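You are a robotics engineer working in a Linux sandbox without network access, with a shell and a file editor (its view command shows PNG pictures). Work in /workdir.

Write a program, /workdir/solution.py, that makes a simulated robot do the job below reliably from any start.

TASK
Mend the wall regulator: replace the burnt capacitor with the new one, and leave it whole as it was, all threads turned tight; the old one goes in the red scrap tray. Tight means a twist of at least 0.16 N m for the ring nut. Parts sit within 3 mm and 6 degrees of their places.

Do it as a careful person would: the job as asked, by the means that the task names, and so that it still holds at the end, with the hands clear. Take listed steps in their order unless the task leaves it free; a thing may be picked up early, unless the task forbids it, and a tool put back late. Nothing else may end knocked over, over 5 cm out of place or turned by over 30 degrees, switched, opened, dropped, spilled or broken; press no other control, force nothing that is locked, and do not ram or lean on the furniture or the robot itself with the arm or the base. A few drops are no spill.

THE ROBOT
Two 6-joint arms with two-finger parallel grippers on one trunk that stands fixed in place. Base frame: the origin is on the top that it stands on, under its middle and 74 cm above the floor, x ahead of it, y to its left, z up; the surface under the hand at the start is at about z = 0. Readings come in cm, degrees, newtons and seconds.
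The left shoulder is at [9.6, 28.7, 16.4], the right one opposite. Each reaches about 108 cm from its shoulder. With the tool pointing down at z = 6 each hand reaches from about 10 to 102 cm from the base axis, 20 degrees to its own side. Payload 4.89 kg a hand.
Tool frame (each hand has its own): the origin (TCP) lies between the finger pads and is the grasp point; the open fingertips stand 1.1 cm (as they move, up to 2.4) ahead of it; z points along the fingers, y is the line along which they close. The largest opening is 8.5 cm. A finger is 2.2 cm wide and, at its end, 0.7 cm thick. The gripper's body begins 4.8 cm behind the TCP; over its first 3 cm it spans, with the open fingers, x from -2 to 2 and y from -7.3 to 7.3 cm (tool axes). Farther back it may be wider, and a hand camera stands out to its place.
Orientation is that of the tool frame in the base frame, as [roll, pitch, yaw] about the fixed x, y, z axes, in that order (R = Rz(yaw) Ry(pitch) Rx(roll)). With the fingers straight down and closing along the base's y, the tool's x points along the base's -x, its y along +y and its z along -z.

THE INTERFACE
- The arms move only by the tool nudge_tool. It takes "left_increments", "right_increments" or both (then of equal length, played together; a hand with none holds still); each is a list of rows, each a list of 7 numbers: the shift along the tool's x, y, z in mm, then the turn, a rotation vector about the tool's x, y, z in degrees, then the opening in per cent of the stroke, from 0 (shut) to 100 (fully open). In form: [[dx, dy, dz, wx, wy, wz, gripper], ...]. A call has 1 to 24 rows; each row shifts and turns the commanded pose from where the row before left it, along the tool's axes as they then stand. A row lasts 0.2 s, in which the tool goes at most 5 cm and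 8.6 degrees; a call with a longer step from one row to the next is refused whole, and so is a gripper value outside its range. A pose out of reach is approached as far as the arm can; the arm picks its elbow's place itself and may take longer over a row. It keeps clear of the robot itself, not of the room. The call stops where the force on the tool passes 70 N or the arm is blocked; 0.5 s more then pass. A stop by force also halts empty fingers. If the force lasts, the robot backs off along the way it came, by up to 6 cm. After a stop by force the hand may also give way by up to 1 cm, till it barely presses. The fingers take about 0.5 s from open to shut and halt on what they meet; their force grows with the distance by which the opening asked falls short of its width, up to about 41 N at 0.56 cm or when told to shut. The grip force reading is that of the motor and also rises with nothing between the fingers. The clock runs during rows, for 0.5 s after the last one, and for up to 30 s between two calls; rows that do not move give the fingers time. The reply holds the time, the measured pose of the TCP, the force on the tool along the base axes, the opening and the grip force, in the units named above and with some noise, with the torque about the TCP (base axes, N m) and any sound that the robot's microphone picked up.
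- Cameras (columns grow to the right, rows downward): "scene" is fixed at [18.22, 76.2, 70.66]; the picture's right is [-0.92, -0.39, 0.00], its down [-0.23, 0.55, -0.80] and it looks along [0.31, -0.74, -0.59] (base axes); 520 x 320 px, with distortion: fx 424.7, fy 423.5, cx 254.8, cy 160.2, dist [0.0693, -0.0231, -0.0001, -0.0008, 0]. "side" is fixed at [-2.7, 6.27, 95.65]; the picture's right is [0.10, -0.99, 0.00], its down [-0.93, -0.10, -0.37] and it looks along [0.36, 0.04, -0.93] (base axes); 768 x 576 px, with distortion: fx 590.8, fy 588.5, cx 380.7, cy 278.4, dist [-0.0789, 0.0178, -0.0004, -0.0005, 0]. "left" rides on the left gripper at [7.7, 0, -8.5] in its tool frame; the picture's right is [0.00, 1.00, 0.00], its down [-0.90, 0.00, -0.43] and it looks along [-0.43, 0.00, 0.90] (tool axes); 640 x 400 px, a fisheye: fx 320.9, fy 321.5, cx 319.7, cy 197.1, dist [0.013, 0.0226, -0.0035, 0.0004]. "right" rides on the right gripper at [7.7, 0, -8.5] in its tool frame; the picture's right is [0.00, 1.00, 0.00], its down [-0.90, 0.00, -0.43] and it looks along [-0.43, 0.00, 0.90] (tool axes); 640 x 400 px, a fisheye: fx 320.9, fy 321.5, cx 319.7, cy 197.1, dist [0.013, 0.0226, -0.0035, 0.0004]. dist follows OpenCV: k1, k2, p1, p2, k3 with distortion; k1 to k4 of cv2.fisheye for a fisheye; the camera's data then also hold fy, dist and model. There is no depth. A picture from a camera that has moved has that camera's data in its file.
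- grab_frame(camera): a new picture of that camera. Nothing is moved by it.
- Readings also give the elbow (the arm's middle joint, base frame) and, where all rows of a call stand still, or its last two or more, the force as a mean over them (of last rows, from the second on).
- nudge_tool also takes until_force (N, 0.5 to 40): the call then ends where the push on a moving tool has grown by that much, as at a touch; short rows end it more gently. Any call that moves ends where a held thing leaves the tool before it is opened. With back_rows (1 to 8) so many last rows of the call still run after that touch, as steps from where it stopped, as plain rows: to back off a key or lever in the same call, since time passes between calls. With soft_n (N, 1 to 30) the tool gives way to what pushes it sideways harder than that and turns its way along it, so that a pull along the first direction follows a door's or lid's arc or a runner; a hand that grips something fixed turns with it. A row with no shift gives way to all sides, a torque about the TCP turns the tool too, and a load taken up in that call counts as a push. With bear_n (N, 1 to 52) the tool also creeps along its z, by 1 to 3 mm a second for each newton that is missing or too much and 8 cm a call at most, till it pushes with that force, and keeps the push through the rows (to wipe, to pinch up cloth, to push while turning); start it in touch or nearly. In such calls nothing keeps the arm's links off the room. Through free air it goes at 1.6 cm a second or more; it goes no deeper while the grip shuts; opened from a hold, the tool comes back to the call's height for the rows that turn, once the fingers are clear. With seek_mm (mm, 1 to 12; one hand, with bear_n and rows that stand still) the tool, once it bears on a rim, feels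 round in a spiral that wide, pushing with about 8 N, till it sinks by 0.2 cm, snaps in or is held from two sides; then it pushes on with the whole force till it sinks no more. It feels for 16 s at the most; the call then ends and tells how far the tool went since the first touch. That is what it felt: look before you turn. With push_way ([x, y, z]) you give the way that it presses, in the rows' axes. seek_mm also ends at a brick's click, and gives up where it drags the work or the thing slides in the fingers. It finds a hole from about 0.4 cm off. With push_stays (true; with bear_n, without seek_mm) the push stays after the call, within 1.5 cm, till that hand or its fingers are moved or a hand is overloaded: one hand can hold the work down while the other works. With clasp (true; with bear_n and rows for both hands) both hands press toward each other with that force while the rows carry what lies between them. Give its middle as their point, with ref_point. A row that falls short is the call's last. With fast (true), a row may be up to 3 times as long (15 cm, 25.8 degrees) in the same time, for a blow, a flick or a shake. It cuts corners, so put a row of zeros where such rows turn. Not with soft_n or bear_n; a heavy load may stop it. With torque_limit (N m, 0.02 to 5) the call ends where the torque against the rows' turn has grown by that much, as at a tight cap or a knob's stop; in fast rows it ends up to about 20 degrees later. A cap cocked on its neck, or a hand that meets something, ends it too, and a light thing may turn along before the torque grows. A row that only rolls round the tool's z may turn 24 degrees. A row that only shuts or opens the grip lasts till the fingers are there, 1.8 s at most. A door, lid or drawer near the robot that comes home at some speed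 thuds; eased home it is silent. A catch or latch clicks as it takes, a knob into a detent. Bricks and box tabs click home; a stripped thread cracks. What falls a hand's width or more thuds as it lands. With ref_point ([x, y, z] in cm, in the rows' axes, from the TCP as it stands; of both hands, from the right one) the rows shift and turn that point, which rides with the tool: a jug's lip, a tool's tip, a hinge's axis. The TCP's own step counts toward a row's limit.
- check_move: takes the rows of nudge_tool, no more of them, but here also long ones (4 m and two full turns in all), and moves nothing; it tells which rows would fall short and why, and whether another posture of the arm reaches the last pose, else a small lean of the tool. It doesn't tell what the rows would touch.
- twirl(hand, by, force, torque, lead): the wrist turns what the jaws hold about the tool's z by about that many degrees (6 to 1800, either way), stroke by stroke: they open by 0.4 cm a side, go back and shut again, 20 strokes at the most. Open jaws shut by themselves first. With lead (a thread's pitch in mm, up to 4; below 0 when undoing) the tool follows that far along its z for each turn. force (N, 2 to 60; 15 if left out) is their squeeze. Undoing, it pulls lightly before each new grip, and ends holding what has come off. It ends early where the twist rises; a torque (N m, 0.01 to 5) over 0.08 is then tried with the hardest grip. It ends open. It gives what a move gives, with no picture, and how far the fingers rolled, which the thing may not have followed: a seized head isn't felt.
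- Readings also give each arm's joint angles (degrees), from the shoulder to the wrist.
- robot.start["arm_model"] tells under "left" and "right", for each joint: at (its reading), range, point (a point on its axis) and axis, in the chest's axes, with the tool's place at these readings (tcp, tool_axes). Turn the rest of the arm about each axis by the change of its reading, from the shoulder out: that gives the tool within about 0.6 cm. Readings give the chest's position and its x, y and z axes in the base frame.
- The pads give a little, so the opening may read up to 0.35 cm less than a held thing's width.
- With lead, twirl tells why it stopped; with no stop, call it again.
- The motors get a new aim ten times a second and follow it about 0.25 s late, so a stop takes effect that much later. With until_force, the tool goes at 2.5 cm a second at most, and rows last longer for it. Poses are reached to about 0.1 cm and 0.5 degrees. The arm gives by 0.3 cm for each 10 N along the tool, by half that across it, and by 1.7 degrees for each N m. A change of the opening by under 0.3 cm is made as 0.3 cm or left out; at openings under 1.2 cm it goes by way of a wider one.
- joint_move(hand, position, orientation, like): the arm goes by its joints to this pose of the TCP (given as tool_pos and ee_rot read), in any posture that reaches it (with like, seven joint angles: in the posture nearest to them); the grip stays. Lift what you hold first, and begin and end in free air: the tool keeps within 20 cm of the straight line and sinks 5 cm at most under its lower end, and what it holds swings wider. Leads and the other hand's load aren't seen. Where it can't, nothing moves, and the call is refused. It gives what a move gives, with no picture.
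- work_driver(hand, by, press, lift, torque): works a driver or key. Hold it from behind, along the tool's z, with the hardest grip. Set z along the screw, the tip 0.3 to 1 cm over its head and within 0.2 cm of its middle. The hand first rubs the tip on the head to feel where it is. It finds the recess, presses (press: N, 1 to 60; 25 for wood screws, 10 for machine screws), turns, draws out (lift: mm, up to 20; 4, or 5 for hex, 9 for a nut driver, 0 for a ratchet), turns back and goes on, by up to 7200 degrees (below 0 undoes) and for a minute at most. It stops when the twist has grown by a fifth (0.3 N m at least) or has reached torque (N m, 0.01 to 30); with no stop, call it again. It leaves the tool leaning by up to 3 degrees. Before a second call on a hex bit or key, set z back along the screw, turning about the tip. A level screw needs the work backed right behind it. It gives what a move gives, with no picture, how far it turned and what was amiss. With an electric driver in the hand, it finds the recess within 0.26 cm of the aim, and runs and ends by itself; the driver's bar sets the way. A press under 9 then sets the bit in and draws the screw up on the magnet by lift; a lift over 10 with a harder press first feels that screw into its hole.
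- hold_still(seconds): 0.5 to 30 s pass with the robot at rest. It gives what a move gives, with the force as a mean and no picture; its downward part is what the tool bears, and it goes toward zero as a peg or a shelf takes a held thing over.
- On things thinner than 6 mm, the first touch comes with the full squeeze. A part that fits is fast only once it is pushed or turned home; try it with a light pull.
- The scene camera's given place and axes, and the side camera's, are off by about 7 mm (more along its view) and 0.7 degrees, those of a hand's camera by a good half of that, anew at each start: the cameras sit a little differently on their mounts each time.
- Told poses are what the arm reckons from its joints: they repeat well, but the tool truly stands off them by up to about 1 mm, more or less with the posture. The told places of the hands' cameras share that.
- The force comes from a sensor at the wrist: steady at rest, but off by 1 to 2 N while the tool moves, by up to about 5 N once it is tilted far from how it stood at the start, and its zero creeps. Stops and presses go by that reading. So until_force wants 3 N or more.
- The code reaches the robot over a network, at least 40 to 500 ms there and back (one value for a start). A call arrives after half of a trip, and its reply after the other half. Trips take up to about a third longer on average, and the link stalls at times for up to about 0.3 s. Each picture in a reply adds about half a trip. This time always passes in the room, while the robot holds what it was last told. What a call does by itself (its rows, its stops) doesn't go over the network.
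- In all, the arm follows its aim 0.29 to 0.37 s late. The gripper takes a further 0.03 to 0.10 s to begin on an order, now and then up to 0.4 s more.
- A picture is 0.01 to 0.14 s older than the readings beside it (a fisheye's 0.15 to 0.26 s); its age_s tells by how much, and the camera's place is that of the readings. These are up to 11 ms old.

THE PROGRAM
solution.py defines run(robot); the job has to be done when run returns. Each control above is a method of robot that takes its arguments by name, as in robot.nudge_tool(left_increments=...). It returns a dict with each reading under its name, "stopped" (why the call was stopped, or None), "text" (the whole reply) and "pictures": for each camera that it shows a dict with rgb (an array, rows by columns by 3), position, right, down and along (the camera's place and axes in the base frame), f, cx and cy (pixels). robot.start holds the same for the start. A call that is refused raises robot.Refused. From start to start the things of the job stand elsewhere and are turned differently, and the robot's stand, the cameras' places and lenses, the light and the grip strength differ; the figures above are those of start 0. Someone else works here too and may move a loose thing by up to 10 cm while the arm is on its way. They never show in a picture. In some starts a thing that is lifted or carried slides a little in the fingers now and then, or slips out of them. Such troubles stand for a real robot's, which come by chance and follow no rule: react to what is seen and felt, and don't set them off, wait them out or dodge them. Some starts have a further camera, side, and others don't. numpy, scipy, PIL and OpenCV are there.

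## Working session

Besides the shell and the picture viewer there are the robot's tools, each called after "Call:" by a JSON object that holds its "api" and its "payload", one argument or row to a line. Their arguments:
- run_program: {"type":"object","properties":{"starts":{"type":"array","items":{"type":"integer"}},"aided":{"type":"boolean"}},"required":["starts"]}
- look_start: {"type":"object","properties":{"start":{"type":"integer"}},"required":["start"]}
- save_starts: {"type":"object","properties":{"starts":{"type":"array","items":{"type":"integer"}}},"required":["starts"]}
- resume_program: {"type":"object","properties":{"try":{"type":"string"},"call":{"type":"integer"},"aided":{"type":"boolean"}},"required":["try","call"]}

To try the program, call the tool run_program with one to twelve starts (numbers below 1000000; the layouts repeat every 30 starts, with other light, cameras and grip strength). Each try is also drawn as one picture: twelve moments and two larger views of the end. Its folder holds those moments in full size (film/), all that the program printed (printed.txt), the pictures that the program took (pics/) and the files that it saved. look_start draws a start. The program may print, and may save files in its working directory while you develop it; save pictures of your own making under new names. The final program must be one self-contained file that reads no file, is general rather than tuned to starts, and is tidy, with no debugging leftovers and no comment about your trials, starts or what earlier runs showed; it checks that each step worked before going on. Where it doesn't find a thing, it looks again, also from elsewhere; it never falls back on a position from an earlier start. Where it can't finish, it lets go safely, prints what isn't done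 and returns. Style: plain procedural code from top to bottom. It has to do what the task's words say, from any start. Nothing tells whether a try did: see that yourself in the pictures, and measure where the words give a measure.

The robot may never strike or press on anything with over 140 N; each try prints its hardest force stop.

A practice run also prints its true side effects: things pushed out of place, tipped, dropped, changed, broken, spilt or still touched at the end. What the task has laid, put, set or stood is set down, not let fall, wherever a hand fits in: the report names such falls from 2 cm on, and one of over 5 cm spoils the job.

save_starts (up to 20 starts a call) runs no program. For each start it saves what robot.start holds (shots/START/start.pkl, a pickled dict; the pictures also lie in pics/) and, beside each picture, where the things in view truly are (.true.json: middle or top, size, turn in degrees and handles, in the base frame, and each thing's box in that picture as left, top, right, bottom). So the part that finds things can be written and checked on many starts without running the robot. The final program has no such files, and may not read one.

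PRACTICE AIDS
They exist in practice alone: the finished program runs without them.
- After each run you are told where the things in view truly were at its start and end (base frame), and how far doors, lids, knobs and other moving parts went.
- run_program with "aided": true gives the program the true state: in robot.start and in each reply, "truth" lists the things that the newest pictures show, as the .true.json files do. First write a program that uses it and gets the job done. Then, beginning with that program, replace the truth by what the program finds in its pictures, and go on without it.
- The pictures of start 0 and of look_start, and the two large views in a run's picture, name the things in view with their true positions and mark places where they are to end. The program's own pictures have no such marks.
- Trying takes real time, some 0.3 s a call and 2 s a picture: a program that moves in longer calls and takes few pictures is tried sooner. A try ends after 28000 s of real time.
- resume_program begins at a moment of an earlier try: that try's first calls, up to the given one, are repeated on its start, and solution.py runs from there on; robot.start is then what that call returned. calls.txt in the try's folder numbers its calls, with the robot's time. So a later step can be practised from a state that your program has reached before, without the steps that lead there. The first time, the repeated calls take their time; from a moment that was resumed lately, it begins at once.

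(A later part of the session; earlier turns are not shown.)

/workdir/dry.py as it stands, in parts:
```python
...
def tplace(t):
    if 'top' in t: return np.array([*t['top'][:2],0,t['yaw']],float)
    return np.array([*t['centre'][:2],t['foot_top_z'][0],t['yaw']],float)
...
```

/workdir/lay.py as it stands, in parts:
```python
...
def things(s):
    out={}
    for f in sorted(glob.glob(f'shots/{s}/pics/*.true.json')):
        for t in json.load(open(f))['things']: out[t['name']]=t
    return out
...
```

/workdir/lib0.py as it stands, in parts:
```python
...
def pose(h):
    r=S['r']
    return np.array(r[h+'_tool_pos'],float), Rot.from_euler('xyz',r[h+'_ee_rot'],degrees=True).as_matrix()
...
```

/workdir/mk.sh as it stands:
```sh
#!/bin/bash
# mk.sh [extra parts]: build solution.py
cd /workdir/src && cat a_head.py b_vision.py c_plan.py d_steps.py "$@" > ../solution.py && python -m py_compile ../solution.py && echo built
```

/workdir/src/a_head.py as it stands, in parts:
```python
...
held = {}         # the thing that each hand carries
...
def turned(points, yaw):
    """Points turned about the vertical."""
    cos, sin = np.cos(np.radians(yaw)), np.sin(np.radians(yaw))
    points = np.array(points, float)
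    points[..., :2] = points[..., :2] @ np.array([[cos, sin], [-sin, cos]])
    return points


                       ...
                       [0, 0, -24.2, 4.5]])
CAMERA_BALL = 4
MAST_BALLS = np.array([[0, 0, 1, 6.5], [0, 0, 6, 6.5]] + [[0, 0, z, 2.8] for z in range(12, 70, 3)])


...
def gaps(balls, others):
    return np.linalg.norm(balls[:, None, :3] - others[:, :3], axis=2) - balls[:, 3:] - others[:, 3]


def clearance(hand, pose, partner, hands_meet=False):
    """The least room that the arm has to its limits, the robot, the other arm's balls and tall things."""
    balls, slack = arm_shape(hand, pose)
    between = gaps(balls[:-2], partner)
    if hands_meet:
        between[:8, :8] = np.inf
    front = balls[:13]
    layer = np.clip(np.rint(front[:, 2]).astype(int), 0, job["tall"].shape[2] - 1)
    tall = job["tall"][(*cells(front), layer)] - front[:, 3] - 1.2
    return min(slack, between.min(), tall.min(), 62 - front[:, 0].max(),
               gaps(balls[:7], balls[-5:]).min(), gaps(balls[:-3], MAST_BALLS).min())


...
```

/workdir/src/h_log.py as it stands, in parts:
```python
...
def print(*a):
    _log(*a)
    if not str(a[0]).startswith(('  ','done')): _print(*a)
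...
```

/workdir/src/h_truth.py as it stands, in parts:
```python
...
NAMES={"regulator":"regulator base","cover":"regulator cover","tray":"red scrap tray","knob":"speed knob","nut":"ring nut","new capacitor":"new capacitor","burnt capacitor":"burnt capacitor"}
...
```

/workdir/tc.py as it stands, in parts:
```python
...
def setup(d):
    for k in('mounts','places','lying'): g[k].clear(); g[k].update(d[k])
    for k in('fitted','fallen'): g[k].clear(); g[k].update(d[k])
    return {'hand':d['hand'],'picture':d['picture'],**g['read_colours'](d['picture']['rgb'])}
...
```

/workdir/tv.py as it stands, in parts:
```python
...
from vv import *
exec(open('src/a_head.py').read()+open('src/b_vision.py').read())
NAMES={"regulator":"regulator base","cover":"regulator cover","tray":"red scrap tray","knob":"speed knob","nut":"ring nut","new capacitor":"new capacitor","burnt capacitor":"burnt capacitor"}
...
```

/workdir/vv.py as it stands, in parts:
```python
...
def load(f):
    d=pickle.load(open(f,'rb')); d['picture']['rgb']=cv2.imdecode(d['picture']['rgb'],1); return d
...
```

```bash
cd /workdir && grep -E '^ +t[0-9]+ l ' runs/055_start153/log.txt | cut -c1-170 | head -100
```

```text
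      t6 l glide<survey<attempt n10 [45.94, 28.56, 46.01, 180.1, -0.0] F [-0.8, 0.2, -0.5] Tz 0.01 w 8.51 0.1  
      t9 l glide<view_from<overview n8 [30.98, 20.06, 34.99, 179.9, -24.9] F [0.1, 1.0, 0.4] Tz 0.06 w 8.51 0.1  
      t11 l glide<rest<make_way_for n6 [45.97, 28.62, 46.01, 180.0, 0.1] F [-0.6, -1.0, -0.1] Tz 0.03 w 8.51 0.0  
      t74 l glide<travel<close_on n17 [19.34, 7.5, 10.48, 60.24, 37.8] F [-0.5, 1.4, 0.5] Tz 0.08 w 7.52 0.2  
      t78 l feel_down<close_on<steady n8 [19.4, 7.46, 2.69, 60.48, 37.8] F [-0.9, 1.1, 0.1] Tz 0.1 w 7.52 0.1  
      t80 l set_jaws<pinch<close_on n1 [19.43, 7.47, 2.73, 60.5, 37.9] F [-1.4, 1.2, 4.6] Tz 0.14 w 5.89 46.2  
      t103 l set_jaws<steady<steady_for_nut n1 [19.44, 7.44, 2.72, 60.4, 38.0] F [-0.8, 1.5, -0.2] Tz 0.1 w 7.28 0.1  
      t105 l feel_down<steady<steady_for_nut n5 [21.76, 11.63, 2.72, 60.4, 38.0] F [-0.8, 0.9, -0.1] Tz 0.1 w 7.28 0.0  
      t107 l set_jaws<pinch<steady n1 [21.77, 11.61, 2.75, 60.4, 38.0] F [-1.5, 0.9, 0.2] Tz 0.16 w 5.89 46.7  
      t108 l steady<steady_for_nut<undo_nut n3 [21.78, 11.61, 2.74, 60.4, 38.0] F [-4.3, 0.9, 11.9] Tz 0.11 w 5.89 46.4  
      t210 l set_jaws<let_go<free_hands n1 [21.78, 11.69, 2.54, 60.4, 38.0] F [-1.0, 0.9, 0.1] Tz 0.14 w 7.49 0.1  
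      t212 l glide<let_go<free_hands n4 [21.73, 11.74, 10.32, 60.46, 38.0] F [-1.2, 1.8, -0.1] Tz 0.14 w 7.49 0.1  
      t216 l glide<rest<make_way_for n17 [46.03, 28.69, 45.82, 180.2, -0.2] F [-0.7, -0.2, -0.1] Tz 0.02 w 7.49 0.0  
      t286 l glide<view_from<look n15 [12.85, 17.33, 10.46, 165.4, -0.0] F [0.6, 0.0, 0.1] Tz 0.04 w 8.51 0.1  
      t288 l glide<travel<close_on n4 [10.89, 17.95, 10.43, 164.87, -20.0] F [0.9, 0.7, -0.1] Tz 0.03 w 3.6 0.1  
      t292 l feel_down<close_on<take n8 [10.82, 18.03, 3.05, 164.87, -19.9] F [0.2, 0.5, 0.6] Tz 0.03 w 3.6 0.1  
      t293 l set_jaws<pinch<close_on n1 [10.82, 18.03, 3.05, 164.87, -19.9] F [0.4, 0.6, 0.5] Tz 0.03 w 0.0 35.7  
      t294 l set_jaws<let_go<free_hands n1 [10.82, 18.03, 3.04, 164.87, -19.9] F [0.5, 0.8, 0.6] Tz 0.05 w 1.6 0.1  
      t296 l glide<let_go<free_hands n4 [10.8, 18.03, 10.51, 164.87, -19.9] F [-0.1, 0.7, -0.1] Tz 0.02 w 1.6 0.0  
      t299 l glide<rest<make_way_for n13 [46.04, 28.7, 45.93, 180.0, -0.3] F [0.5, -0.4, -0.3] Tz 0.02 w 1.6 0.1  
      t312 l glide<view_from<look n15 [12.78, 17.57, 10.4, 165.1, 0.1] F [0.8, -0.2, 0.1] Tz 0.01 w 8.48 0.1  
      t314 l glide<view_from<look n5 [17.85, 15.68, 10.42, 165.1, 0.1] F [-0.2, 0.3, 0.2] Tz 0.03 w 8.48 0.1  
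      t317 l glide<travel<close_on n2 [15.32, 16.41, 10.41, 172.4, 0.1] F [0.5, 0.4, -0.3] Tz 0.04 w 3.6 0.0  
      t321 l feel_down<close_on<take n8 [15.22, 16.44, 3.3, 172.4, 0.2] F [-0.1, -0.3, 0.3] Tz 0.03 w 3.6 0.1  
      t322 l set_jaws<pinch<close_on n1 [15.22, 16.45, 3.3, 172.4, 0.2] F [-0.1, -0.5, 0.8] Tz 0.0 w 1.6 46.8  
      t323 l glide<carry<set_down n2 [15.22, 16.45, 5.07, 172.4, 0.2] F [0.1, 0.1, -1.1] Tz -0.02 w 1.6 46.2  
      t331 l glide<carry<set_down n30 [21.61, -17.05, 5.06, -29.0, -0.2] F [-0.2, 0.2, 0.3] Tz 0.02 w 1.6 47.4  
      t334 l feel_down<set_down<bring n11 [21.57, -17.01, 3.39, -28.8, -0.2] F [0.5, 0.1, 0.9] Tz 0.02 w 1.6 47.2 STOP stopped in row 11 (left hand): the force on the too
      t335 l set_jaws<let_go<set_down n1 [21.57, -17.0, 3.38, -28.8, -0.2] F [0.9, 0.1, 0.8] Tz 0.02 w 3.17 0.0  
      t336 l glide<let_go<set_down n4 [21.57, -17.0, 10.54, -28.8, 0.2] F [-0.1, 0.0, -0.6] Tz 0.02 w 3.17 0.0  
      t344 l glide<rest<make_way_for n28 [45.93, 28.53, 46.07, 179.9, -0.2] F [0.0, -0.4, 0.0] Tz 0.03 w 3.17 0.0  
      t431 l glide<travel<close_on n17 [21.63, 11.7, 10.45, 61.64, 37.7] F [-0.5, 2.1, 0.2] Tz 0.11 w 7.44 0.1  
      t435 l feel_down<close_on<steady n8 [21.76, 11.78, 2.68, 61.78, 37.7] F [-0.7, 1.5, 0.2] Tz 0.13 w 7.44 0.0  
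      t437 l set_jaws<pinch<close_on n1 [21.77, 11.79, 2.72, 61.74, 37.7] F [-0.7, 1.8, 0.8] Tz 0.13 w 5.89 46.3  
      t438 l steady<steady_for_nut<tighten_nut n3 [21.78, 11.78, 2.71, 61.74, 37.8] F [-2.6, 1.8, 8.2] Tz 0.14 w 5.89 46.2  
      t538 l set_jaws<steady<tighten_nut n1 [21.69, 11.78, 2.45, 61.88, 38.2] F [-0.3, 1.3, 0.2] Tz 0.06 w 7.28 0.0  
      t539 l feel_down<steady<tighten_nut n1 [21.7, 11.63, 2.43, 61.78, 38.2] F [-0.9, 2.3, 0.2] Tz 0.15 w 7.28 0.0  
      t541 l set_jaws<pinch<steady n1 [21.72, 11.63, 2.48, 61.84, 38.2] F [-0.6, 1.7, -0.4] Tz 0.12 w 5.89 46.4  
      t542 l steady<tighten_nut<attempt n3 [21.77, 11.67, 2.47, 61.8, 38.3] F [-0.2, 4.2, 11.8] Tz -0.04 w 5.89 47.3  
      t564 l set_jaws<steady<tighten_nut n1 [21.73, 11.64, 2.22, 61.86, 38.0] F [-0.3, 1.4, -0.2] Tz 0.07 w 7.28 0.0  
      t565 l feel_down<steady<tighten_nut n1 [21.73, 11.63, 2.43, 62.39, 37.8] F [-0.6, 1.5, -0.4] Tz 0.09 w 7.28 0.0  
      t567 l set_jaws<pinch<steady n1 [21.68, 11.59, 2.49, 62.35, 37.9] F [-1.2, 0.8, 0.0] Tz 0.12 w 5.89 46.5  
      t568 l steady<tighten_nut<attempt n3 [21.69, 11.59, 2.48, 62.35, 37.9] F [-3.3, 1.3, 8.4] Tz 0.09 w 5.89 46.8  
      t586 l set_jaws<steady<tighten_nut n1 [21.73, 11.61, 2.3, 62.45, 37.8] F [-0.7, 1.0, 0.2] Tz 0.05 w 7.28 0.0  
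      t586 l feel_down<steady<tighten_nut n1 [21.86, 11.62, 2.5, 61.92, 38.0] F [-1.0, 1.4, 0.2] Tz 0.11 w 7.28 0.0  
      t588 l set_jaws<pinch<steady n1 [21.8, 11.56, 2.52, 61.92, 38.0] F [-1.2, 1.2, 0.4] Tz 0.11 w 5.89 46.4  
      t590 l steady<tighten_nut<attempt n3 [21.84, 11.58, 2.52, 61.92, 38.0] F [-2.9, 1.7, 8.4] Tz 0.09 w 5.89 46.6  
      t605 l set_jaws<steady<tighten_nut n1 [21.79, 11.58, 2.26, 62.02, 38.0] F [-1.2, 0.7, 0.1] Tz 0.13 w 7.28 0.0  
      t606 l feel_down<steady<tighten_nut n1 [21.74, 11.64, 2.45, 62.12, 38.0] F [-0.7, 1.3, -0.1] Tz 0.07 w 7.28 0.0  
      t608 l set_jaws<pinch<steady n1 [21.75, 11.64, 2.48, 62.02, 38.0] F [-0.1, 1.2, -0.6] Tz 0.08 w 5.89 46.0  
      t609 l steady<tighten_nut<attempt n3 [21.76, 11.64, 2.47, 62.02, 38.1] F [-3.1, 1.7, 11.4] Tz 0.03 w 5.89 46.7  
      t630 l set_jaws<let_go<tighten_nut n1 [21.74, 11.58, 2.27, 62.09, 38.1] F [-0.5, 1.3, 0.1] Tz 0.1 w 7.49 0.0  
      t632 l glide<let_go<tighten_nut n5 [21.68, 11.64, 10.34, 62.34, 37.8] F [-0.2, 2.0, -0.7] Tz 0.09 w 7.49 0.1  
      t636 l glide<rest<make_way_for n17 [45.89, 28.6, 45.91, 180.2, -0.2] F [0.0, -0.1, -1.1] Tz 0.01 w 7.49 0.0  
```

```bash
cd /workdir && python -c "
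from PIL import Image
import glob
fs=sorted(glob.glob('runs/055_start153/film/*.png'))
print([Image.open(f).size for f in fs])
"; cat runs/055_start153/printed.txt | head -60; cat shots/3/pics/*side*.true.json | head -80
```

```text
[(640, 400), (640, 400), (640, 400), (640, 400), (640, 400), (640, 400), (640, 400), (640, 400), (640, 400), (640, 400), (640, 400), (640, 400)]
seat the new capacitor: the fingers did not close on the new capacitor
real seconds 853 cpu 21
{"time_s": 0.0, "things": [{"name": "regulator base", "centre": [14.8, 10.7, 2.8], "size": [11.1, 5.9, 5.6], "yaw": -159.0, "tilt": 0, "foot_top_z": [0.0, 5.6]}, {"name": "new capacitor", "centre": [10.0, 18.5, 1.1], "size": [1.6, 3.0, 2.2], "yaw": 75.0, "tilt": 0, "foot_top_z": [0.0, 2.2], "box": [343, 372, 369, 397]}, {"name": "regulator cover", "centre": [14.8, 10.7, 1.9], "size": [11.1, 5.9, 3.1], "yaw": -159.0, "tilt": 0, "foot_top_z": [0.4, 3.5], "box": [402, 353, 470, 395]}, {"name": "ring nut", "centre": [12.7, 10.0, 3.9], "size": [2.6, 2.6, 0.9], "yaw": -159.0, "tilt": 0, "foot_top_z": [3.5, 4.4]}, {"name": "speed knob", "centre": [12.7, 10.0, 5.4], "size": [3.0, 3.0, 1.6], "yaw": -159.0, "tilt": 0, "foot_top_z": [4.6, 6.2], "box": [408, 363, 434, 386]}, {"name": "red scrap tray", "top": [22.7, -5.0, 0.4], "size": [10.0, 8.0], "yaw": -92.0}, {"name": "regulator leaflet", "centre": [41.3, 21.7, 13.3], "size": [42.0, 19.3, 26.5], "yaw": -89.0, "tilt": 0, "foot_top_z": [0.0, 26.5], "box": [376, 109, 678, 388]}, {"name": "scrap tray", "centre": [22.7, -5.0, 1.3], "size": [11.0, 9.0, 2.5], "yaw": -92.0, "tilt": 0, "foot_top_z": [0.0, 2.5], "box": [514, 387, 640, 476]}]}
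```

View /workdir/runs/055_start153/film/03_99s.png

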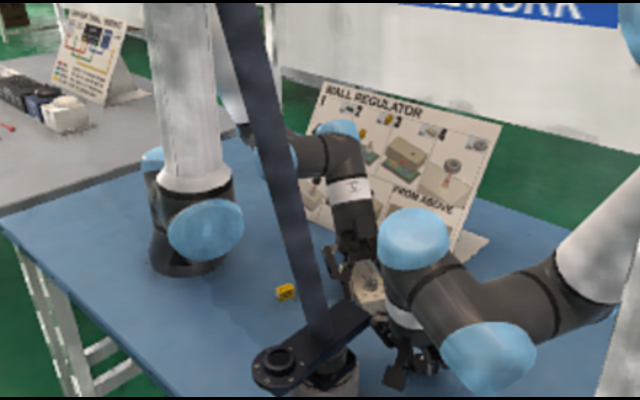

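```bash
cd /workdir && python -c "
import cv2,glob,numpy as np
fs=sorted(glob.glob('runs/055_start153/film/*.png'))
ims=[cv2.imread(f,0).astype(np.float32) for f in fs]
for box in [(440,95,510,160),(320,78,400,110),(455,220,500,270)]:
  x0,y0,x1,y1=box
  t=cv2.resize(ims[0][y0:y1,x0:x1],None,fx=4,fy=4,interpolation=cv2.INTER_CUBIC)
  out=[]
  for f,im in zip(fs,ims):
    s=cv2.resize(im[y0-6:y1+6,x0-6:x1+6],None,fx=4,fy=4,interpolation=cv2.INTER_CUBIC)
    r=cv2.matchTemplate(s,t,cv2.TM_CCOEFF_NORMED); _,m,_,p=cv2.minMaxLoc(r)
    out.append(f'{f[-9:-4]}:{(p[0]-24)/4},{(p[1]-24)/4}({m:.2f})')
  print(box,*out)
"
```

```text
(440, 95, 510, 160) 00_0s:0.0,0.0(1.00) 1_26s:-6.0,-6.0(0.36) 2_54s:0.75,1.25(0.45) 3_99s:0.0,0.0(0.94) _125s:-0.75,0.0(0.42) _160s:-6.0,-1.25(0.45) _204s:-0.75,-0.25(0.77) _255s:0.5,0.0(0.23) _321s:1.75,-0.5(0.91) _454s:1.75,-0.5(0.91) _567s:2.0,-0.25(0.30) _705s:1.75,-0.75(0.93)
(320, 78, 400, 110) 00_0s:0.0,0.0(1.00) 1_26s:6.0,1.75(0.57) 2_54s:0.25,-0.75(0.35) 3_99s:0.0,0.0(0.92) _125s:0.0,0.0(0.78) _160s:0.0,0.0(0.76) _204s:0.0,0.0(0.92) _255s:0.25,-0.25(0.85) _321s:0.25,-0.25(0.91) _454s:0.25,-0.25(0.91) _567s:0.0,-0.25(0.79) _705s:0.25,-0.25(0.97)
(455, 220, 500, 270) 00_0s:0.0,0.0(1.00) 1_26s:-0.25,0.0(0.96) 2_54s:-0.25,0.0(0.97) 3_99s:0.25,-0.5(0.87) _125s:-0.25,0.0(0.94) _160s:-0.25,0.0(0.95) _204s:-6.0,-2.25(0.49) _255s:2.75,-2.25(0.94) _321s:3.0,-2.25(0.95) _454s:-6.0,-6.0(0.51) _567s:2.5,-1.75(0.95) _705s:2.75,-1.5(0.97)
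```

```bash
cd /workdir && grep -E '^ +t(19[0-9]|2[0-8][0-9]) ' runs/055_start153/log.txt | cut -c1-190; python -c "
from PIL import Image
a=Image.new('RGB',(1280,400))
a.paste(Image.open('runs/055_start153/film/06_204s.png'),(0,0));a.paste(Image.open('runs/055_start153/film/07_255s.png'),(640,0));a.save('v/t.png')"
```

```text
      t191 r wind<undo_nut<attempt n7 [19.05, 6.55, 7.05, 324.9, -0.0] F [0.7, -0.1, 0.2] Tz -0.01 w 2.59 46.3  
      t194 r glide<undo_nut<attempt n10 [19.09, 6.57, 8.52, 324.7, 0.1] F [0.6, -0.8, -0.9] Tz -0.02 w 2.59 47.1  
      t195 r glide<carry<set_down n1 [19.15, 6.66, 9.35, 324.7, 0.1] F [0.3, -0.3, -0.6] Tz -0.01 w 2.59 46.5  
      t199 r glide<carry<set_down n18 [14.09, -15.53, 3.56, 324.7, 0.1] F [0.0, -0.3, -0.1] Tz 0.01 w 2.59 46.6  
      t202 r feel_down<set_down<park n9 [14.11, -15.47, 2.67, 324.7, 0.1] F [0.2, -0.1, -0.1] Tz 0.0 w 2.59 46.9 STOP stopped in row 8 (right hand): the force on the tool changed by as much 
      t203 r set_jaws<let_go<set_down n1 [14.1, -15.48, 2.67, 324.7, 0.1] F [0.4, -0.3, 0.3] Tz 0.0 w 4.16 0.0  
      t204 r glide<let_go<set_down n4 [14.03, -15.55, 10.52, 324.7, -0.0] F [0.1, 0.0, 0.1] Tz -0.02 w 4.16 0.0  
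      t209 r glide<rest<let_go n20 [45.76, -28.63, 46.14, 179.9, -0.0] F [0.0, -0.4, 0.1] Tz -0.01 w 4.16 0.1  
      t210 l set_jaws<let_go<free_hands n1 [21.78, 11.69, 2.54, 60.4, 38.0] F [-1.0, 0.9, 0.1] Tz 0.14 w 7.49 0.1  
      t212 l glide<let_go<free_hands n4 [21.73, 11.74, 10.32, 60.46, 38.0] F [-1.2, 1.8, -0.1] Tz 0.14 w 7.49 0.1  
      t216 l glide<rest<make_way_for n17 [46.03, 28.69, 45.82, 180.2, -0.2] F [-0.7, -0.2, -0.1] Tz 0.02 w 7.49 0.0  
      t220 r glide<view_from<look n16 [21.28, 10.61, 10.53, 240.9, 0.2] F [0.3, -0.2, -0.2] Tz 0.01 w 8.48 0.0  
      t222 r glide<travel<close_on n2 [20.14, 8.43, 10.52, 240.9, 0.4] F [0.2, -0.5, -0.2] Tz 0.0 w 7.87 0.1  
      t226 r feel_down<close_on<take n8 [20.1, 8.38, 3.4, 240.9, 0.2] F [-0.3, -0.2, 0.1] Tz 0.01 w 7.87 0.2  
      t228 r set_jaws<pinch<close_on n1 [20.1, 8.4, 3.45, 240.8, 0.2] F [-0.3, -0.7, 2.7] Tz -0.01 w 5.89 46.1  
      t231 r glide<carry<set_down n5 [20.11, 8.4, 10.37, 240.8, 0.2] F [0.1, -0.5, -0.8] Tz -0.01 w 5.89 46.7  
      t235 r glide<carry<set_down n17 [35.06, -9.44, 7.22, 240.8, -0.3] F [-0.1, 0.2, -0.5] Tz 0.0 w 5.89 46.2  
      t239 r feel_down<set_down<park n13 [35.07, -9.49, 3.04, 240.8, 0.1] F [-0.3, -0.6, 0.8] Tz 0.02 w 5.89 46.7 STOP stopped in row 13 (right hand): the force on the tool changed by as muc
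      t240 r set_jaws<let_go<set_down n1 [35.07, -9.49, 3.03, 240.9, 0.1] F [0.0, -1.0, 0.1] Tz 0.01 w 7.49 0.0  
      t242 r glide<let_go<set_down n4 [35.05, -9.47, 10.49, 240.9, 0.1] F [0.4, -0.6, -0.2] Tz 0.0 w 7.49 0.0  
      t244 r glide<view_from<look n6 [24.29, -3.7, 10.53, 240.8, -0.3] F [0.6, -0.2, 0.0] Tz 0.0 w 8.51 0.1  
      t247 r glide<view_from<look n7 [21.35, 10.58, 10.56, 240.8, 0.0] F [0.3, -0.7, -0.2] Tz 0.0 w 8.51 0.1  
      t250 r glide<travel<close_on n2 [21.19, 10.27, 10.53, 241.4, -0.0] F [0.2, -0.4, 0.3] Tz -0.01 w 4.16 0.1  
      t253 r feel_down<close_on<take n7 [21.17, 10.27, 4.03, 241.4, -0.0] F [0.2, -0.4, -0.3] Tz 0.02 w 4.16 0.0  
      t255 r set_jaws<pinch<close_on n1 [21.17, 10.28, 4.06, 241.4, -0.0] F [0.2, -0.3, 0.2] Tz 0.01 w 3.01 46.6  
      t258 r glide<carry<set_down n5 [21.13, 10.26, 10.65, 241.4, -0.0] F [-0.1, -1.1, -0.9] Tz -0.01 w 3.01 46.7  
      t263 r glide<carry<set_down n21 [22.61, -5.11, 7.52, 87.9, 0.3] F [0.0, 0.2, -0.1] Tz 0.0 w 3.01 46.6  
      t267 r feel_down<set_down<scrap_burnt_capacitor n13 [22.74, -5.09, 3.66, 88.0, -0.0] F [-0.4, -0.4, 0.7] Tz 0.0 w 3.01 46.5 STOP stopped in row 13 (right hand): the force on the tool c
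      t268 r set_jaws<let_go<set_down n1 [22.74, -5.09, 3.65, 88.0, -0.0] F [0.2, -0.1, 0.0] Tz 0.01 w 4.56 0.0  
      t269 r glide<let_go<set_down n4 [22.72, -5.09, 10.55, 88.0, -0.4] F [-0.1, -0.8, -0.2] Tz -0.02 w 4.56 0.0  
      t271 r glide<view_from<look n4 [22.51, -7.59, 10.5, 88.0, 0.2] F [-0.2, -0.4, -0.1] Tz 0.0 w 8.51 0.1  
      t277 r glide<view_from<look n23 [21.27, 10.64, 10.48, 241.1, 0.1] F [0.0, -1.1, -0.3] Tz -0.01 w 8.51 0.1  
      t282 r glide<rest<make_way_for n14 [45.9, -28.58, 45.98, 179.8, 0.0] F [-0.3, -0.5, -0.9] Tz -0.01 w 8.51 0.0  
      t286 l glide<view_from<look n15 [12.85, 17.33, 10.46, 165.4, -0.0] F [0.6, 0.0, 0.1] Tz 0.04 w 8.51 0.1  
      t288 l glide<travel<close_on n4 [10.89, 17.95, 10.43, 164.87, -20.0] F [0.9, 0.7, -0.1] Tz 0.03 w 3.6 0.1  
```

View /workdir/v/t.png

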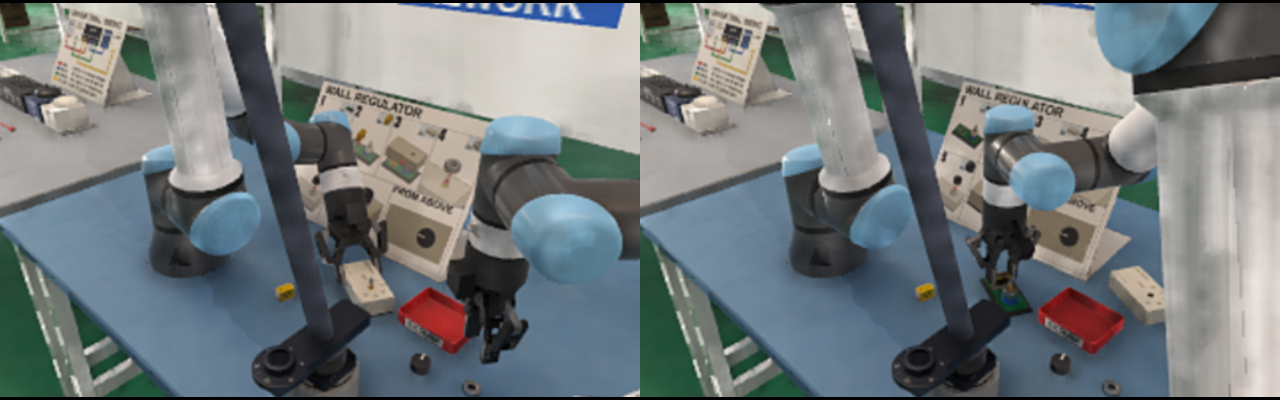

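```bash
cd /workdir && cp -r src src_055 && python - <<'E'
import re
p='src/a_head.py'; s=open(p).read()
s=s.replace('''CAMERA_BALL = 4
''','''CAMERA_BALL = 4
HOUSING_BALLS = np.array([[x, y, -2, 1.9] for x in (-4.2, 4.2) for y in (-1.6, 1.6)])     # its corners, when carried
''')
s=s.replace('''    """The least room that the arm has to its limits, the robot, the other arm's balls and tall things."""
''','''    """The least room that the arm and its load have to its limits, the robot, the other arm and tall things."""
''')
s=s.replace('''    front = balls[:13]
''','''    front = balls[:13]
    if held.get(hand) in ("regulator", "cover"):
        front = np.vstack([front, turned(HOUSING_BALLS, pose[3]) + [*pose[:3], 0]])
''')
s=s.replace('''gaps(balls[:7], balls[-5:]).min(), gaps(balls[:-3], MAST_BALLS).min())''','''gaps(balls[:7], balls[-5:]).min(), gaps(np.vstack([front, balls[13:-3]]), MAST_BALLS).min())''')
open(p,'w').write(s)
E
cat > dry2.py <<'E'
# true clearance to the leaflet over a dry run
import sys,numpy as np,dry,io,contextlib
from lay import things
d=sys.argv[1]
dry.SRC=''.join(open(d+'/'+f).read() for f in ('a_head.py','b_vision.py','c_plan.py','d_steps.py'))
def one(n):
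    g,rob=dry.setup(n); L=things(n)['regulator leaflet']
    c=np.array(L['centre']); sx,sy,sz=L['size']; yaw=L['yaw']
    u,v=np.meshgrid(np.linspace(-sx/2,sx/2,85),np.linspace(0,1,55))
    back=g['turned']([0,1,0],yaw); back*=np.sign(back[0]); side=g['turned']([1,0,0],yaw)
    P=(np.array([*c[:2],0])+u[...,None]*side+(-sy/2+v[...,None]*sy*0.55)*back+v[...,None]*[0,0,sz]).reshape(-1,3)
    from scipy.spatial import cKDTree
    T=cKDTree(P); best={'arm':(9,),'load':(9,)}
    cl=g['clearance']
    def clearance(h,pose,partner,meet=False):
        if sys._getframe(1).f_code.co_name=='nudge_tool':
            b=g['arm_shape'](h,pose)[0][:16]; a=(T.query(b[:,:3])[0]-b[:,3])
            if a.min()<best['arm'][0] and rob.t>3: best['arm']=(round(a.min(),1),h,int(a.argmin()),pose.round().tolist())
            if g['held'].get(h) in('cover','regulator'):
                q=pose[:3]+g['turned']([[x,y,z] for x in np.linspace(-5.55,5.55,7) for y in(-2.95,0,2.95) for z in(-3,0)],pose[3]); a=T.query(q)[0].min()
                if a<best['load'][0]: best['load']=(round(a,1),g['held'][h],pose.round().tolist())
        return cl(h,pose,partner,meet)
    g['clearance']=clearance
    buf=io.StringIO()
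    with contextlib.redirect_stdout(buf): g['run'](rob)
    bad=[l for l in buf.getvalue().split('\n') if l and not l.startswith('done')]
    print(n,'front x %.0f'%(c[0]-sy/2),f'least {rob.least:.1f}',best,bad[:2] or '',flush=True)
for n in ([int(a) for a in sys.argv[2:]] or range(30)): one(n)
E
(python dry2.py src_055 > v/d_old.txt 2>&1 &) ; python dry2.py src > v/d_new.txt 2>&1; sleep 20; sed 's/np.float64//g' v/d_old.txt; echo; sed 's/np.float64//g' v/d_new.txt
```

```text
0 front x 44 least 2.0 {'arm': ((7.4), 'left', 4, [30.0, 16.0, 3.0, 46.0, 38.0]), 'load': (9,)} 
1 front x 47 least 1.0 {'arm': ((7.3), 'right', 0, [35.0, 13.0, 3.0, 103.0, 0.0]), 'load': (9,)} 
2 front x 46 least 1.2 {'arm': ((2.6), 'right', 4, [38.0, 3.0, 2.0, 338.0, 0.0]), 'load': ((5.7), 'cover', [36.0, -8.0, 2.0, 254.0, -0.0])} 
3 front x 32 least 0.7 {'arm': ((1.5), 'left', 1, [43.0, 47.0, 29.0, 180.0, -0.0]), 'load': ((0.8), 'cover', [28.0, -2.0, 7.0, 240.0, -0.0])} 
4 front x 43 least 1.0 {'arm': ((5.8), 'left', 0, [33.0, 10.0, 3.0, 60.0, 0.0]), 'load': ((6.0), 'cover', [32.0, 23.0, 2.0, 60.0, -0.0])} 
5 front x 44 least 1.8 {'arm': ((3.7), 'right', 1, [38.0, -3.0, 2.0, 255.0, -0.0]), 'load': ((2.8), 'cover', [38.0, -3.0, 3.0, 255.0, -0.0])} 
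6 front x 37 least 1.6 {'arm': ((7.1), 'right', 1, [36.0, -5.0, 2.0, 240.0, -0.0]), 'load': ((3.2), 'cover', [36.0, -5.0, 3.0, 240.0, -0.0])} 
7 front x 45 least 2.1 {'arm': ((3.2), 'right', 4, [36.0, 10.0, 2.0, 339.0, -0.0]), 'load': (9,)} 
8 front x 47 least 0.3 {'arm': ((3.3), 'right', 1, [39.0, 18.0, 3.0, 281.0, 0.0]), 'load': ((4.8), 'cover', [35.0, -2.0, 3.0, 240.0, 0.0])} 
9 front x 49 least 0.9 {'arm': (9,), 'load': (9,)} 
10 front x 36 least 0.6 {'arm': ((2.6), 'left', 0, [38.0, -1.0, 23.0, 151.0, -0.0]), 'load': ((8.2), 'cover', [22.0, -3.0, 7.0, 225.0, -0.0])} 
11 front x 48 least 2.0 {'arm': ((5.7), 'right', 1, [43.0, -18.0, 10.0, 271.0, 0.0]), 'load': ((4.2), 'cover', [45.0, -24.0, 3.0, 271.0, -0.0])} 
12 front x 47 least 2.8 {'arm': ((6.1), 'right', 1, [38.0, -17.0, 2.0, 270.0, -0.0]), 'load': ((7.6), 'cover', [38.0, -17.0, 4.0, 270.0, -0.0])} 
13 front x 38 least 1.5 {'arm': ((4.6), 'right', 4, [33.0, -11.0, 2.0, 339.0, -0.0]), 'load': ((5.8), 'cover', [35.0, -21.0, 2.0, 255.0, -0.0])} 
14 front x 39 least 1.4 {'arm': ((4.0), 'left', 2, [28.0, -0.0, 3.0, 75.0, 38.0]), 'load': ((5.1), 'regulator', [30.0, 16.0, 3.0, 275.0, 0.0])} 
15 front x 45 least 1.7 {'arm': ((8.2), 'right', 1, [36.0, 1.0, 3.0, 285.0, -0.0]), 'load': (9,)} 
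16 front x 43 least 2.7 {'arm': ((4.2), 'right', 1, [35.0, 1.0, 5.0, 255.0, -0.0]), 'load': ((2.0), 'cover', [36.0, -2.0, 3.0, 255.0, 0.0])} 
17 front x 42 least 1.0 {'arm': ((6.9), 'right', 0, [30.0, -1.0, 3.0, 84.0, -0.0]), 'load': ((8.1), 'cover', [29.0, -15.0, 2.0, 255.0, -0.0])} 
18 front x 48 least 1.3 {'arm': ((6.7), 'right', 0, [36.0, 7.0, 3.0, 80.0, -0.0]), 'load': (9,)} 
19 front x 40 least 0.9 {'arm': ((4.4), 'left', 2, [31.0, 21.0, 3.0, 65.0, 38.0]), 'load': ((6.8), 'cover', [30.0, 17.0, 4.0, 245.0, -0.0])} 
20 front x 46 least 0.7 {'arm': ((4.8), 'right', 0, [37.0, -8.0, 3.0, 150.0, 0.0]), 'load': (9,)} 
21 front x 45 least 3.2 {'arm': ((5.2), 'left', 2, [35.0, -2.0, 3.0, 84.0, 38.0]), 'load': ((3.5), 'cover', [41.0, -23.0, 3.0, 264.0, -0.0])} 
22 front x 51 least 2.1 {'arm': ((3.9), 'right', 4, [41.0, -3.0, 2.0, 341.0, -0.0]), 'load': (9,)} 
23 front x 44 least -0.1 {'arm': ((2.9), 'right', 1, [38.0, 9.0, 3.0, 227.0, -0.0]), 'load': ((7.3), 'cover', [33.0, -8.0, 4.0, 240.0, 0.0])} 
24 front x 43 least 0.6 {'arm': ((4.0), 'left', 2, [33.0, 27.0, 3.0, 75.0, 38.0]), 'load': ((3.8), 'cover', [41.0, 1.0, 3.0, 255.0, -0.0])} 
25 front x 46 least 2.3 {'arm': ((4.9), 'right', 1, [34.0, -3.0, 3.0, 237.0, -0.0]), 'load': (9,)} 
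26 front x 47 least 0.9 {'arm': ((2.8), 'right', 3, [39.0, -14.0, 3.0, 270.0, -0.0]), 'load': ((4.2), 'regulator', [36.0, -4.0, 3.0, 190.0, -0.0])} 
27 front x 44 least 1.1 {'arm': ((4.7), 'right', 4, [33.0, 1.0, 2.0, 339.0, 0.0]), 'load': (9,)} 
28 front x 49 least 2.9 {'arm': ((3.9), 'right', 0, [35.0, 1.0, 3.0, 92.0, -0.0]), 'load': (9,)} 
29 front x 44 least 1.7 {'arm': ((3.4), 'right', 4, [36.0, -6.0, 2.0, 361.0, -0.0]), 'load': (9,)} 

0 front x 44 least 2.0 {'arm': ((7.4), 'left', 4, [30.0, 16.0, 3.0, 46.0, 38.0]), 'load': (9,)} 
1 front x 47 least 0.5 {'arm': ((7.3), 'right', 0, [35.0, 13.0, 3.0, 103.0, 0.0]), 'load': (9,)} 
2 front x 46 least 1.2 {'arm': ((2.6), 'right', 4, [38.0, 3.0, 2.0, 338.0, 0.0]), 'load': ((5.7), 'cover', [36.0, -8.0, 2.0, 254.0, -0.0])} 
3 front x 32 least 0.7 {'arm': ((1.5), 'left', 1, [43.0, 47.0, 29.0, 180.0, -0.0]), 'load': ((5.1), 'cover', [32.0, -11.0, 7.0, 240.0, 0.0])} 
4 front x 43 least 1.0 {'arm': ((5.8), 'left', 0, [33.0, 10.0, 3.0, 60.0, 0.0]), 'load': ((6.0), 'cover', [32.0, 23.0, 2.0, 60.0, -0.0])} 
5 front x 44 least 2.3 {'arm': ((4.4), 'right', 1, [38.0, -6.0, 2.0, 255.0, -0.0]), 'load': ((3.5), 'cover', [38.0, -6.0, 3.0, 255.0, -0.0])} 
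6 front x 37 least 1.6 {'arm': ((7.1), 'right', 1, [36.0, -5.0, 2.0, 240.0, -0.0]), 'load': ((3.2), 'cover', [36.0, -5.0, 3.0, 240.0, -0.0])} 
7 front x 45 least 2.1 {'arm': ((3.2), 'right', 4, [36.0, 10.0, 2.0, 339.0, -0.0]), 'load': (9,)} 
8 front x 47 least 0.3 {'arm': ((3.3), 'right', 1, [39.0, 18.0, 3.0, 281.0, 0.0]), 'load': ((4.8), 'cover', [35.0, -2.0, 3.0, 240.0, 0.0])} 
9 front x 49 least 0.9 {'arm': (9,), 'load': (9,)} 
10 front x 36 least 0.6 {'arm': ((2.6), 'left', 0, [38.0, -1.0, 23.0, 151.0, -0.0]), 'load': ((8.2), 'cover', [22.0, -3.0, 7.0, 225.0, -0.0])} 
11 front x 48 least 2.0 {'arm': ((5.7), 'right', 1, [43.0, -18.0, 10.0, 271.0, 0.0]), 'load': ((4.2), 'cover', [45.0, -24.0, 3.0, 271.0, -0.0])} 
12 front x 47 least 2.8 {'arm': ((6.1), 'right', 1, [38.0, -17.0, 2.0, 270.0, -0.0]), 'load': ((7.6), 'cover', [38.0, -17.0, 4.0, 270.0, -0.0])} 
13 front x 38 least 1.5 {'arm': ((4.6), 'right', 4, [33.0, -11.0, 2.0, 339.0, -0.0]), 'load': ((5.8), 'cover', [35.0, -21.0, 2.0, 255.0, -0.0])} 
14 front x 39 least 1.4 {'arm': ((4.0), 'left', 2, [28.0, -0.0, 3.0, 75.0, 38.0]), 'load': ((5.1), 'regulator', [30.0, 16.0, 3.0, 275.0, 0.0])} 
15 front x 45 least 1.7 {'arm': ((8.2), 'right', 1, [36.0, 1.0, 3.0, 285.0, -0.0]), 'load': (9,)} 
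16 front x 43 least 2.7 {'arm': ((5.8), 'right', 1, [34.0, -1.0, 5.0, 255.0, -0.0]), 'load': ((3.6), 'cover', [35.0, -3.0, 3.0, 255.0, 0.0])} 
17 front x 42 least 1.0 {'arm': ((6.9), 'right', 0, [30.0, -1.0, 3.0, 84.0, -0.0]), 'load': ((8.1), 'cover', [29.0, -15.0, 2.0, 255.0, -0.0])} 
18 front x 48 least 1.3 {'arm': ((6.7), 'right', 0, [36.0, 7.0, 3.0, 80.0, -0.0]), 'load': (9,)} 
19 front x 40 least 0.9 {'arm': ((4.4), 'left', 2, [31.0, 21.0, 3.0, 65.0, 38.0]), 'load': ((6.8), 'cover', [30.0, 17.0, 4.0, 245.0, -0.0])} 
20 front x 46 least 0.7 {'arm': ((4.8), 'right', 0, [37.0, -8.0, 3.0, 150.0, 0.0]), 'load': (9,)} 
21 front x 45 least 2.5 {'arm': ((5.2), 'left', 2, [35.0, -2.0, 3.0, 84.0, 38.0]), 'load': ((3.5), 'cover', [41.0, -23.0, 3.0, 264.0, -0.0])} 
22 front x 51 least 2.1 {'arm': ((3.9), 'right', 4, [41.0, -3.0, 2.0, 341.0, -0.0]), 'load': (9,)} 
23 front x 44 least -0.1 {'arm': ((2.9), 'right', 1, [38.0, 9.0, 3.0, 227.0, -0.0]), 'load': ((7.3), 'cover', [33.0, -8.0, 4.0, 240.0, 0.0])} 
24 front x 43 least 0.6 {'arm': ((4.0), 'left', 2, [33.0, 27.0, 3.0, 75.0, 38.0]), 'load': ((5.2), 'cover', [41.0, -0.0, 3.0, 255.0, -0.0])} 
25 front x 46 least 2.3 {'arm': ((4.9), 'right', 1, [34.0, -3.0, 3.0, 237.0, -0.0]), 'load': (9,)} 
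26 front x 47 least 0.9 {'arm': ((2.8), 'right', 3, [39.0, -14.0, 3.0, 270.0, -0.0]), 'load': ((4.2), 'regulator', [36.0, -4.0, 3.0, 190.0, -0.0])} 
27 front x 44 least 1.1 {'arm': ((4.7), 'right', 4, [33.0, 1.0, 2.0, 339.0, 0.0]), 'load': (9,)} 
28 front x 49 least 2.9 {'arm': ((3.9), 'right', 0, [35.0, 1.0, 3.0, 92.0, -0.0]), 'load': (9,)} 
29 front x 44 least 1.7 {'arm': ((3.4), 'right', 4, [36.0, -6.0, 2.0, 361.0, -0.0]), 'load': (9,)} 
```

```bash
cd /workdir && cat lay.py; python - <<'E'
from lay import things
import pickle,numpy as np
for n in range(30):
    T=things(n); s=pickle.load(open(f'shots/{n}/start.pkl','rb'))
    f=lambda t:(str(np.round((t.get('centre') or t['top'])[:2]).astype(int).tolist())+'%4d'%t['yaw']).ljust(15)
    print(n,*[f(T[k]) for k in('regulator base','new capacitor','red scrap tray','regulator leaflet')],T['regulator leaflet']['size'],np.round(s['left_tool_pos']),np.round(s['right_tool_pos']),[k for k in T if k not in('regulator base','new capacitor','red scrap tray','regulator leaflet','regulator cover','ring nut','speed knob','scrap tray','burnt capacitor')])
E
```

```text
import json,glob,pickle,numpy as np,cv2
def things(s):
    out={}
    for f in sorted(glob.glob(f'shots/{s}/pics/*.true.json')):
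        for t in json.load(open(f))['things']: out[t['name']]=t
    return out
if __name__=='__main__':
    tiles=[]
    for s in range(30):
        T=things(s); k=4
        im=np.full((80*k,100*k,3),255,np.uint8)
        P=lambda x,y:(int((55-y)*k),int((72-x)*k))
        def rect(c,sz,yaw,col,th=-1):
            a=np.radians(yaw);R=np.array([[np.cos(a),-np.sin(a)],[np.sin(a),np.cos(a)]])
            pts=[P(*(np.array(c[:2])+R@[sx*sz[0]/2,sy*sz[1]/2])) for sx,sy in[(1,1),(1,-1),(-1,-1),(-1,1)]]
            cv2.fillPoly(im,[np.array(pts)],col)
        for g in range(-40,60,10): cv2.line(im,P(-8,g),P(72,g),(230,230,230) if g else (150,150,150))
        for g in range(0,80,10): cv2.line(im,P(g,-45),P(g,55),(230,230,230))
        for n,t in T.items():
            if n=='regulator leaflet': rect(t['centre'],t['size'],t['yaw'],(170,170,170))
            if n=='regulator cover': rect(t['centre'],t['size'],t['yaw'],(100,180,200))
            if n=='new capacitor': rect(t['centre'],t['size'],t['yaw'],(0,160,0))
            if n=='red scrap tray': rect(t['top'],[11,9],t['yaw'],(0,0,220))
        if 'speed knob' in T: cv2.circle(im,P(*T['speed knob']['centre'][:2]),6,(0,0,0),-1)
        for b in[(0,0,5),(6,42,8),(6,-42,8)]: cv2.circle(im,P(*b[:2]),b[2]*k,(80,80,80),2)
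        st=pickle.load(open(f'shots/{s}/start.pkl','rb'))
        for h in('left','right'): cv2.drawMarker(im,P(*st[h+'_tool_pos'][:2]),(255,0,0))
        cv2.putText(im,str(s),(5,20),0,.7,(0,0,0),2); cv2.rectangle(im,(0,0),(im.shape[1]-1,im.shape[0]-1),(0,0,0))
        tiles.append(im)
        print(s,*[(n[:13],np.round(t.get('centre',t.get('top'))[:2],0).tolist(),t['yaw']) for n,t in T.items() if n in('regulator cover','new capacitor','red scrap tray','regulator leaflet')],{tuple(t['size']) for n,t in T.items()} if s<0 else '')
    cv2.imwrite('v/lay.png',np.vstack([np.hstack(tiles[i:i+5]) for i in range(0,30,5)]))
    print({(n,tuple(t['size'])) for s in range(30) for n,t in things(s).items()})
0 [27, 13]-134    [30, -1]-117    [26, -12] -90   [54, 6] -98     [42.0, 19.3, 26.5] [54. 41. 24.] [ 55. -10.  33.] []
1 [13, 0]  -7     [32, -3]  91    [35, 13] 103    [56, 18] -78    [42.0, 19.3, 26.5] [58. 23. 30.] [ 58. -20.  28.] []
2 [32, 13]-106    [31, -2] -44    [17, 10]  79    [56, 8] -87     [42.0, 19.3, 26.5] [50. 39. 25.] [55. -9. 31.] []
3 [15, 11]-159    [10, 18]  75    [23, -5] -92    [41, 22] -89    [42.0, 19.3, 26.5] [43. 47. 25.] [38.  5. 27.] []
4 [24, 5] -15     [18, 13] 131    [31, -12] -90   [53, 24] -89    [42.0, 19.3, 26.5] [59. 30. 33.] [ 58. -20.  27.] []
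5 [27, 10] -93    [19, 10]-144    [20, -12]-180   [54, 7] -76     [42.0, 19.3, 26.5] [60. 53. 27.] [56. -7. 29.] []
6 [20, 9] -83     [24, 22]-165    [24, -8]-164    [47, 23] -71    [42.0, 19.3, 26.5] [57. 54. 31.] [56. -7. 30.] []
7 [29, 16] -31    [30, -2] -23    [26, -12] -90   [55, 4] -92     [42.0, 19.3, 26.5] [53. 55. 33.] [ 59. -10.  29.] []
8 [21, 20] -66    [39, 18]-169    [22, 1] 100     [56, 19] -95    [42.0, 19.3, 26.5] [39. 52. 34.] [47.  5. 28.] []
9 [11, -10]-104   [23, 12]  87    [28, -8] -89    [59, 7] -88     [42.0, 19.3, 26.5] [38. -6. 33.] [ 45. -62.  27.] []
10 [14, 19]-154    [7, 9] 158      [17, -4] 102    [46, 22] -92    [42.0, 19.3, 26.5] [52. 61. 27.] [39.  2. 33.] []
11 [37, -10] -89   [29, 15]-134    [20, -15] -58   [58, 7] -86     [42.0, 19.3, 26.5] [67.  8. 24.] [ 65. -40.  25.] []
12 [28, 3] -68     [31, -13] -71   [22, -12]  97   [57, 5] -85     [42.0, 19.3, 26.5] [54. 15. 25.] [ 50. -25.  35.] []
13 [14, 5] -52     [26, 14]  22    [22, -18]-170   [48, 5] -70     [42.0, 19.3, 26.5] [51. 39. 28.] [47. -6. 24.] []
14 [30, 16] -85    [26, 7]   8     [17, 17] 132    [49, 21] -93    [42.0, 19.3, 26.5] [50. 51. 29.] [38.  6. 35.] []
15 [29, 8] -84     [14, 6]  35     [26, -9] -22    [55, 26] -79    [42.0, 19.3, 26.5] [62. 47. 35.] [ 54. -15.  34.] []
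16 [29, 14]-100    [30, 4] 170     [14, -4]  96    [53, 23] -92    [42.0, 19.3, 26.5] [58. 48. 31.] [39.  2. 34.] []
17 [14, -1] -55    [24, 18] 102    [30, -1]  84    [52, 4] -94     [42.0, 19.3, 26.5] [52. 21. 33.] [ 62. -19.  25.] []
18 [16, 12] -79    [21, 29] -64    [36, 7]  80     [58, 15] -95    [42.0, 19.3, 26.5] [38. 49. 25.] [39.  3. 34.] []
19 [30, 17]-115    [30, 4] 132     [26, -14]  92   [50, 5] -94     [42.0, 19.3, 26.5] [56. 57. 24.] [47. -2. 29.] []
20 [24, 14]-127    [37, -8]-120    [25, -4] 125    [55, -1]-101    [42.0, 19.3, 26.5] [52. 52. 28.] [56. -7. 27.] []
21 [35, -6] -96    [32, 18] 144    [20, -9]  10    [55, 6] -84     [42.0, 19.3, 26.5] [55. 13. 25.] [ 49. -27.  30.] []
22 [36, 7]-103     [25, -6] -31    [21, -17]-176   [61, 4] -90     [42.0, 19.3, 26.5] [68. 39. 27.] [ 54. -14.  33.] []
23 [23, 34]-130    [38, 9] 137     [25, 14]-131    [53, 21] -88    [42.0, 19.3, 26.5] [29. 77. 32.] [47.  8. 26.] []
24 [32, 24] -70    [12, 4] 175     [30, 5] -97     [52, 31] -94    [42.0, 19.3, 26.5] [37. 50. 28.] [47.  9. 34.] []
25 [26, 16] -48    [34, -3] 147    [23, -6] 166    [55, 14] -97    [42.0, 19.3, 26.5] [48. 53. 25.] [47.  2. 28.] []
26 [36, -4]-170    [24, 20]  28    [19, -2] -44    [57, 9] -94     [42.0, 19.3, 26.5] [62. 22. 33.] [ 56. -24.  25.] []
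27 [26, 8] -93     [33, -6] 100    [13, -4]  81    [54, 6] -91     [42.0, 19.3, 26.5] [52. 37. 34.] [ 55. -11.  31.] []
28 [22, 12]-131    [38, 20]   8    [35, 0]  92     [59, 19]-106    [42.0, 19.3, 26.5] [44. 41. 27.] [47.  2. 28.] []
29 [27, -1] -83    [33, 12]  40    [13, -14]   5   [54, 14] -84    [42.0, 19.3, 26.5] [51. 22. 34.] [ 62. -33.  34.] []
```

```bash
cd /workdir && cat > dry3.py <<'E'
# dry runs on made-up layouts: bench of a real layout, things placed at random
import sys,numpy as np,dry,io,contextlib,time
from lay import things
from scipy import ndimage
def one(seed):
    rng=np.random.default_rng(seed); n=seed%30
    g,rob=dry.setup(n); T=things(n)
    for k in('regulator','tray','new capacitor'): g['places'][k]=dry.tplace(T[dry.NAMES[k]])
    g['job'].update(bare=None); g['map_bench'](None); bare,tall=g['job']['bare'].copy(),g['job']['tall'].copy()
    room=ndimage.distance_transform_edt(bare)*.5; L=T['regulator leaflet']; cx,cy=L['centre'][0]-28,L['centre'][1]*.5
    while True:
        g['places'].clear(); ok=True
        for k in('regulator','tray','new capacitor'):
            yaw=rng.uniform(-180,0) if k=='regulator' and rng.random()<.8 else rng.uniform(-180,180)
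            p=np.array([cx+rng.uniform(-15,14),cy+rng.uniform(-21,21),0,yaw]); rim=g['turned'](g['rim_of'](g['SIZE'][k])[0],yaw)+p[:3]
            if room[g['cells'](rim)].min()<2 or p[0]<7 or any(g['gap_to'](o,rim).min()<2.5 for o in g['places']): ok=False; break
            g['places'][k]=p
        if ok: break
    P=dict(g['places']); g['places'].clear()
    def notice(view,name):
        if name not in g['places']: g['places'][name]=P[name].copy()
        return True
    g['notice']=notice; g['map_bench']=lambda v:g['job'].update(bare=bare,tall=tall)
    buf=io.StringIO(); t=time.time()
    with contextlib.redirect_stdout(buf): g['run'](rob)
    bad=[l for l in buf.getvalue().split('\n') if l and not l.startswith('done')]
    print(seed,*[np.round(p[[0,1,3]]).astype(int).tolist() for p in P.values()],f'cpu {time.time()-t:.0f} least {rob.least:.1f}',rob.where if rob.least<-.5 else '',sorted(set(bad)) or '',flush=True)
if __name__=='__main__':
  a=[int(x) for x in sys.argv[1:]]
  for s in (range(*a[1:]) if a[0]<0 else a): one(s)
E
./mk.sh h_log.py; nohup python dry3.py -1 0 150 > v/d3.txt 2>&1 &
```

```text
built
```

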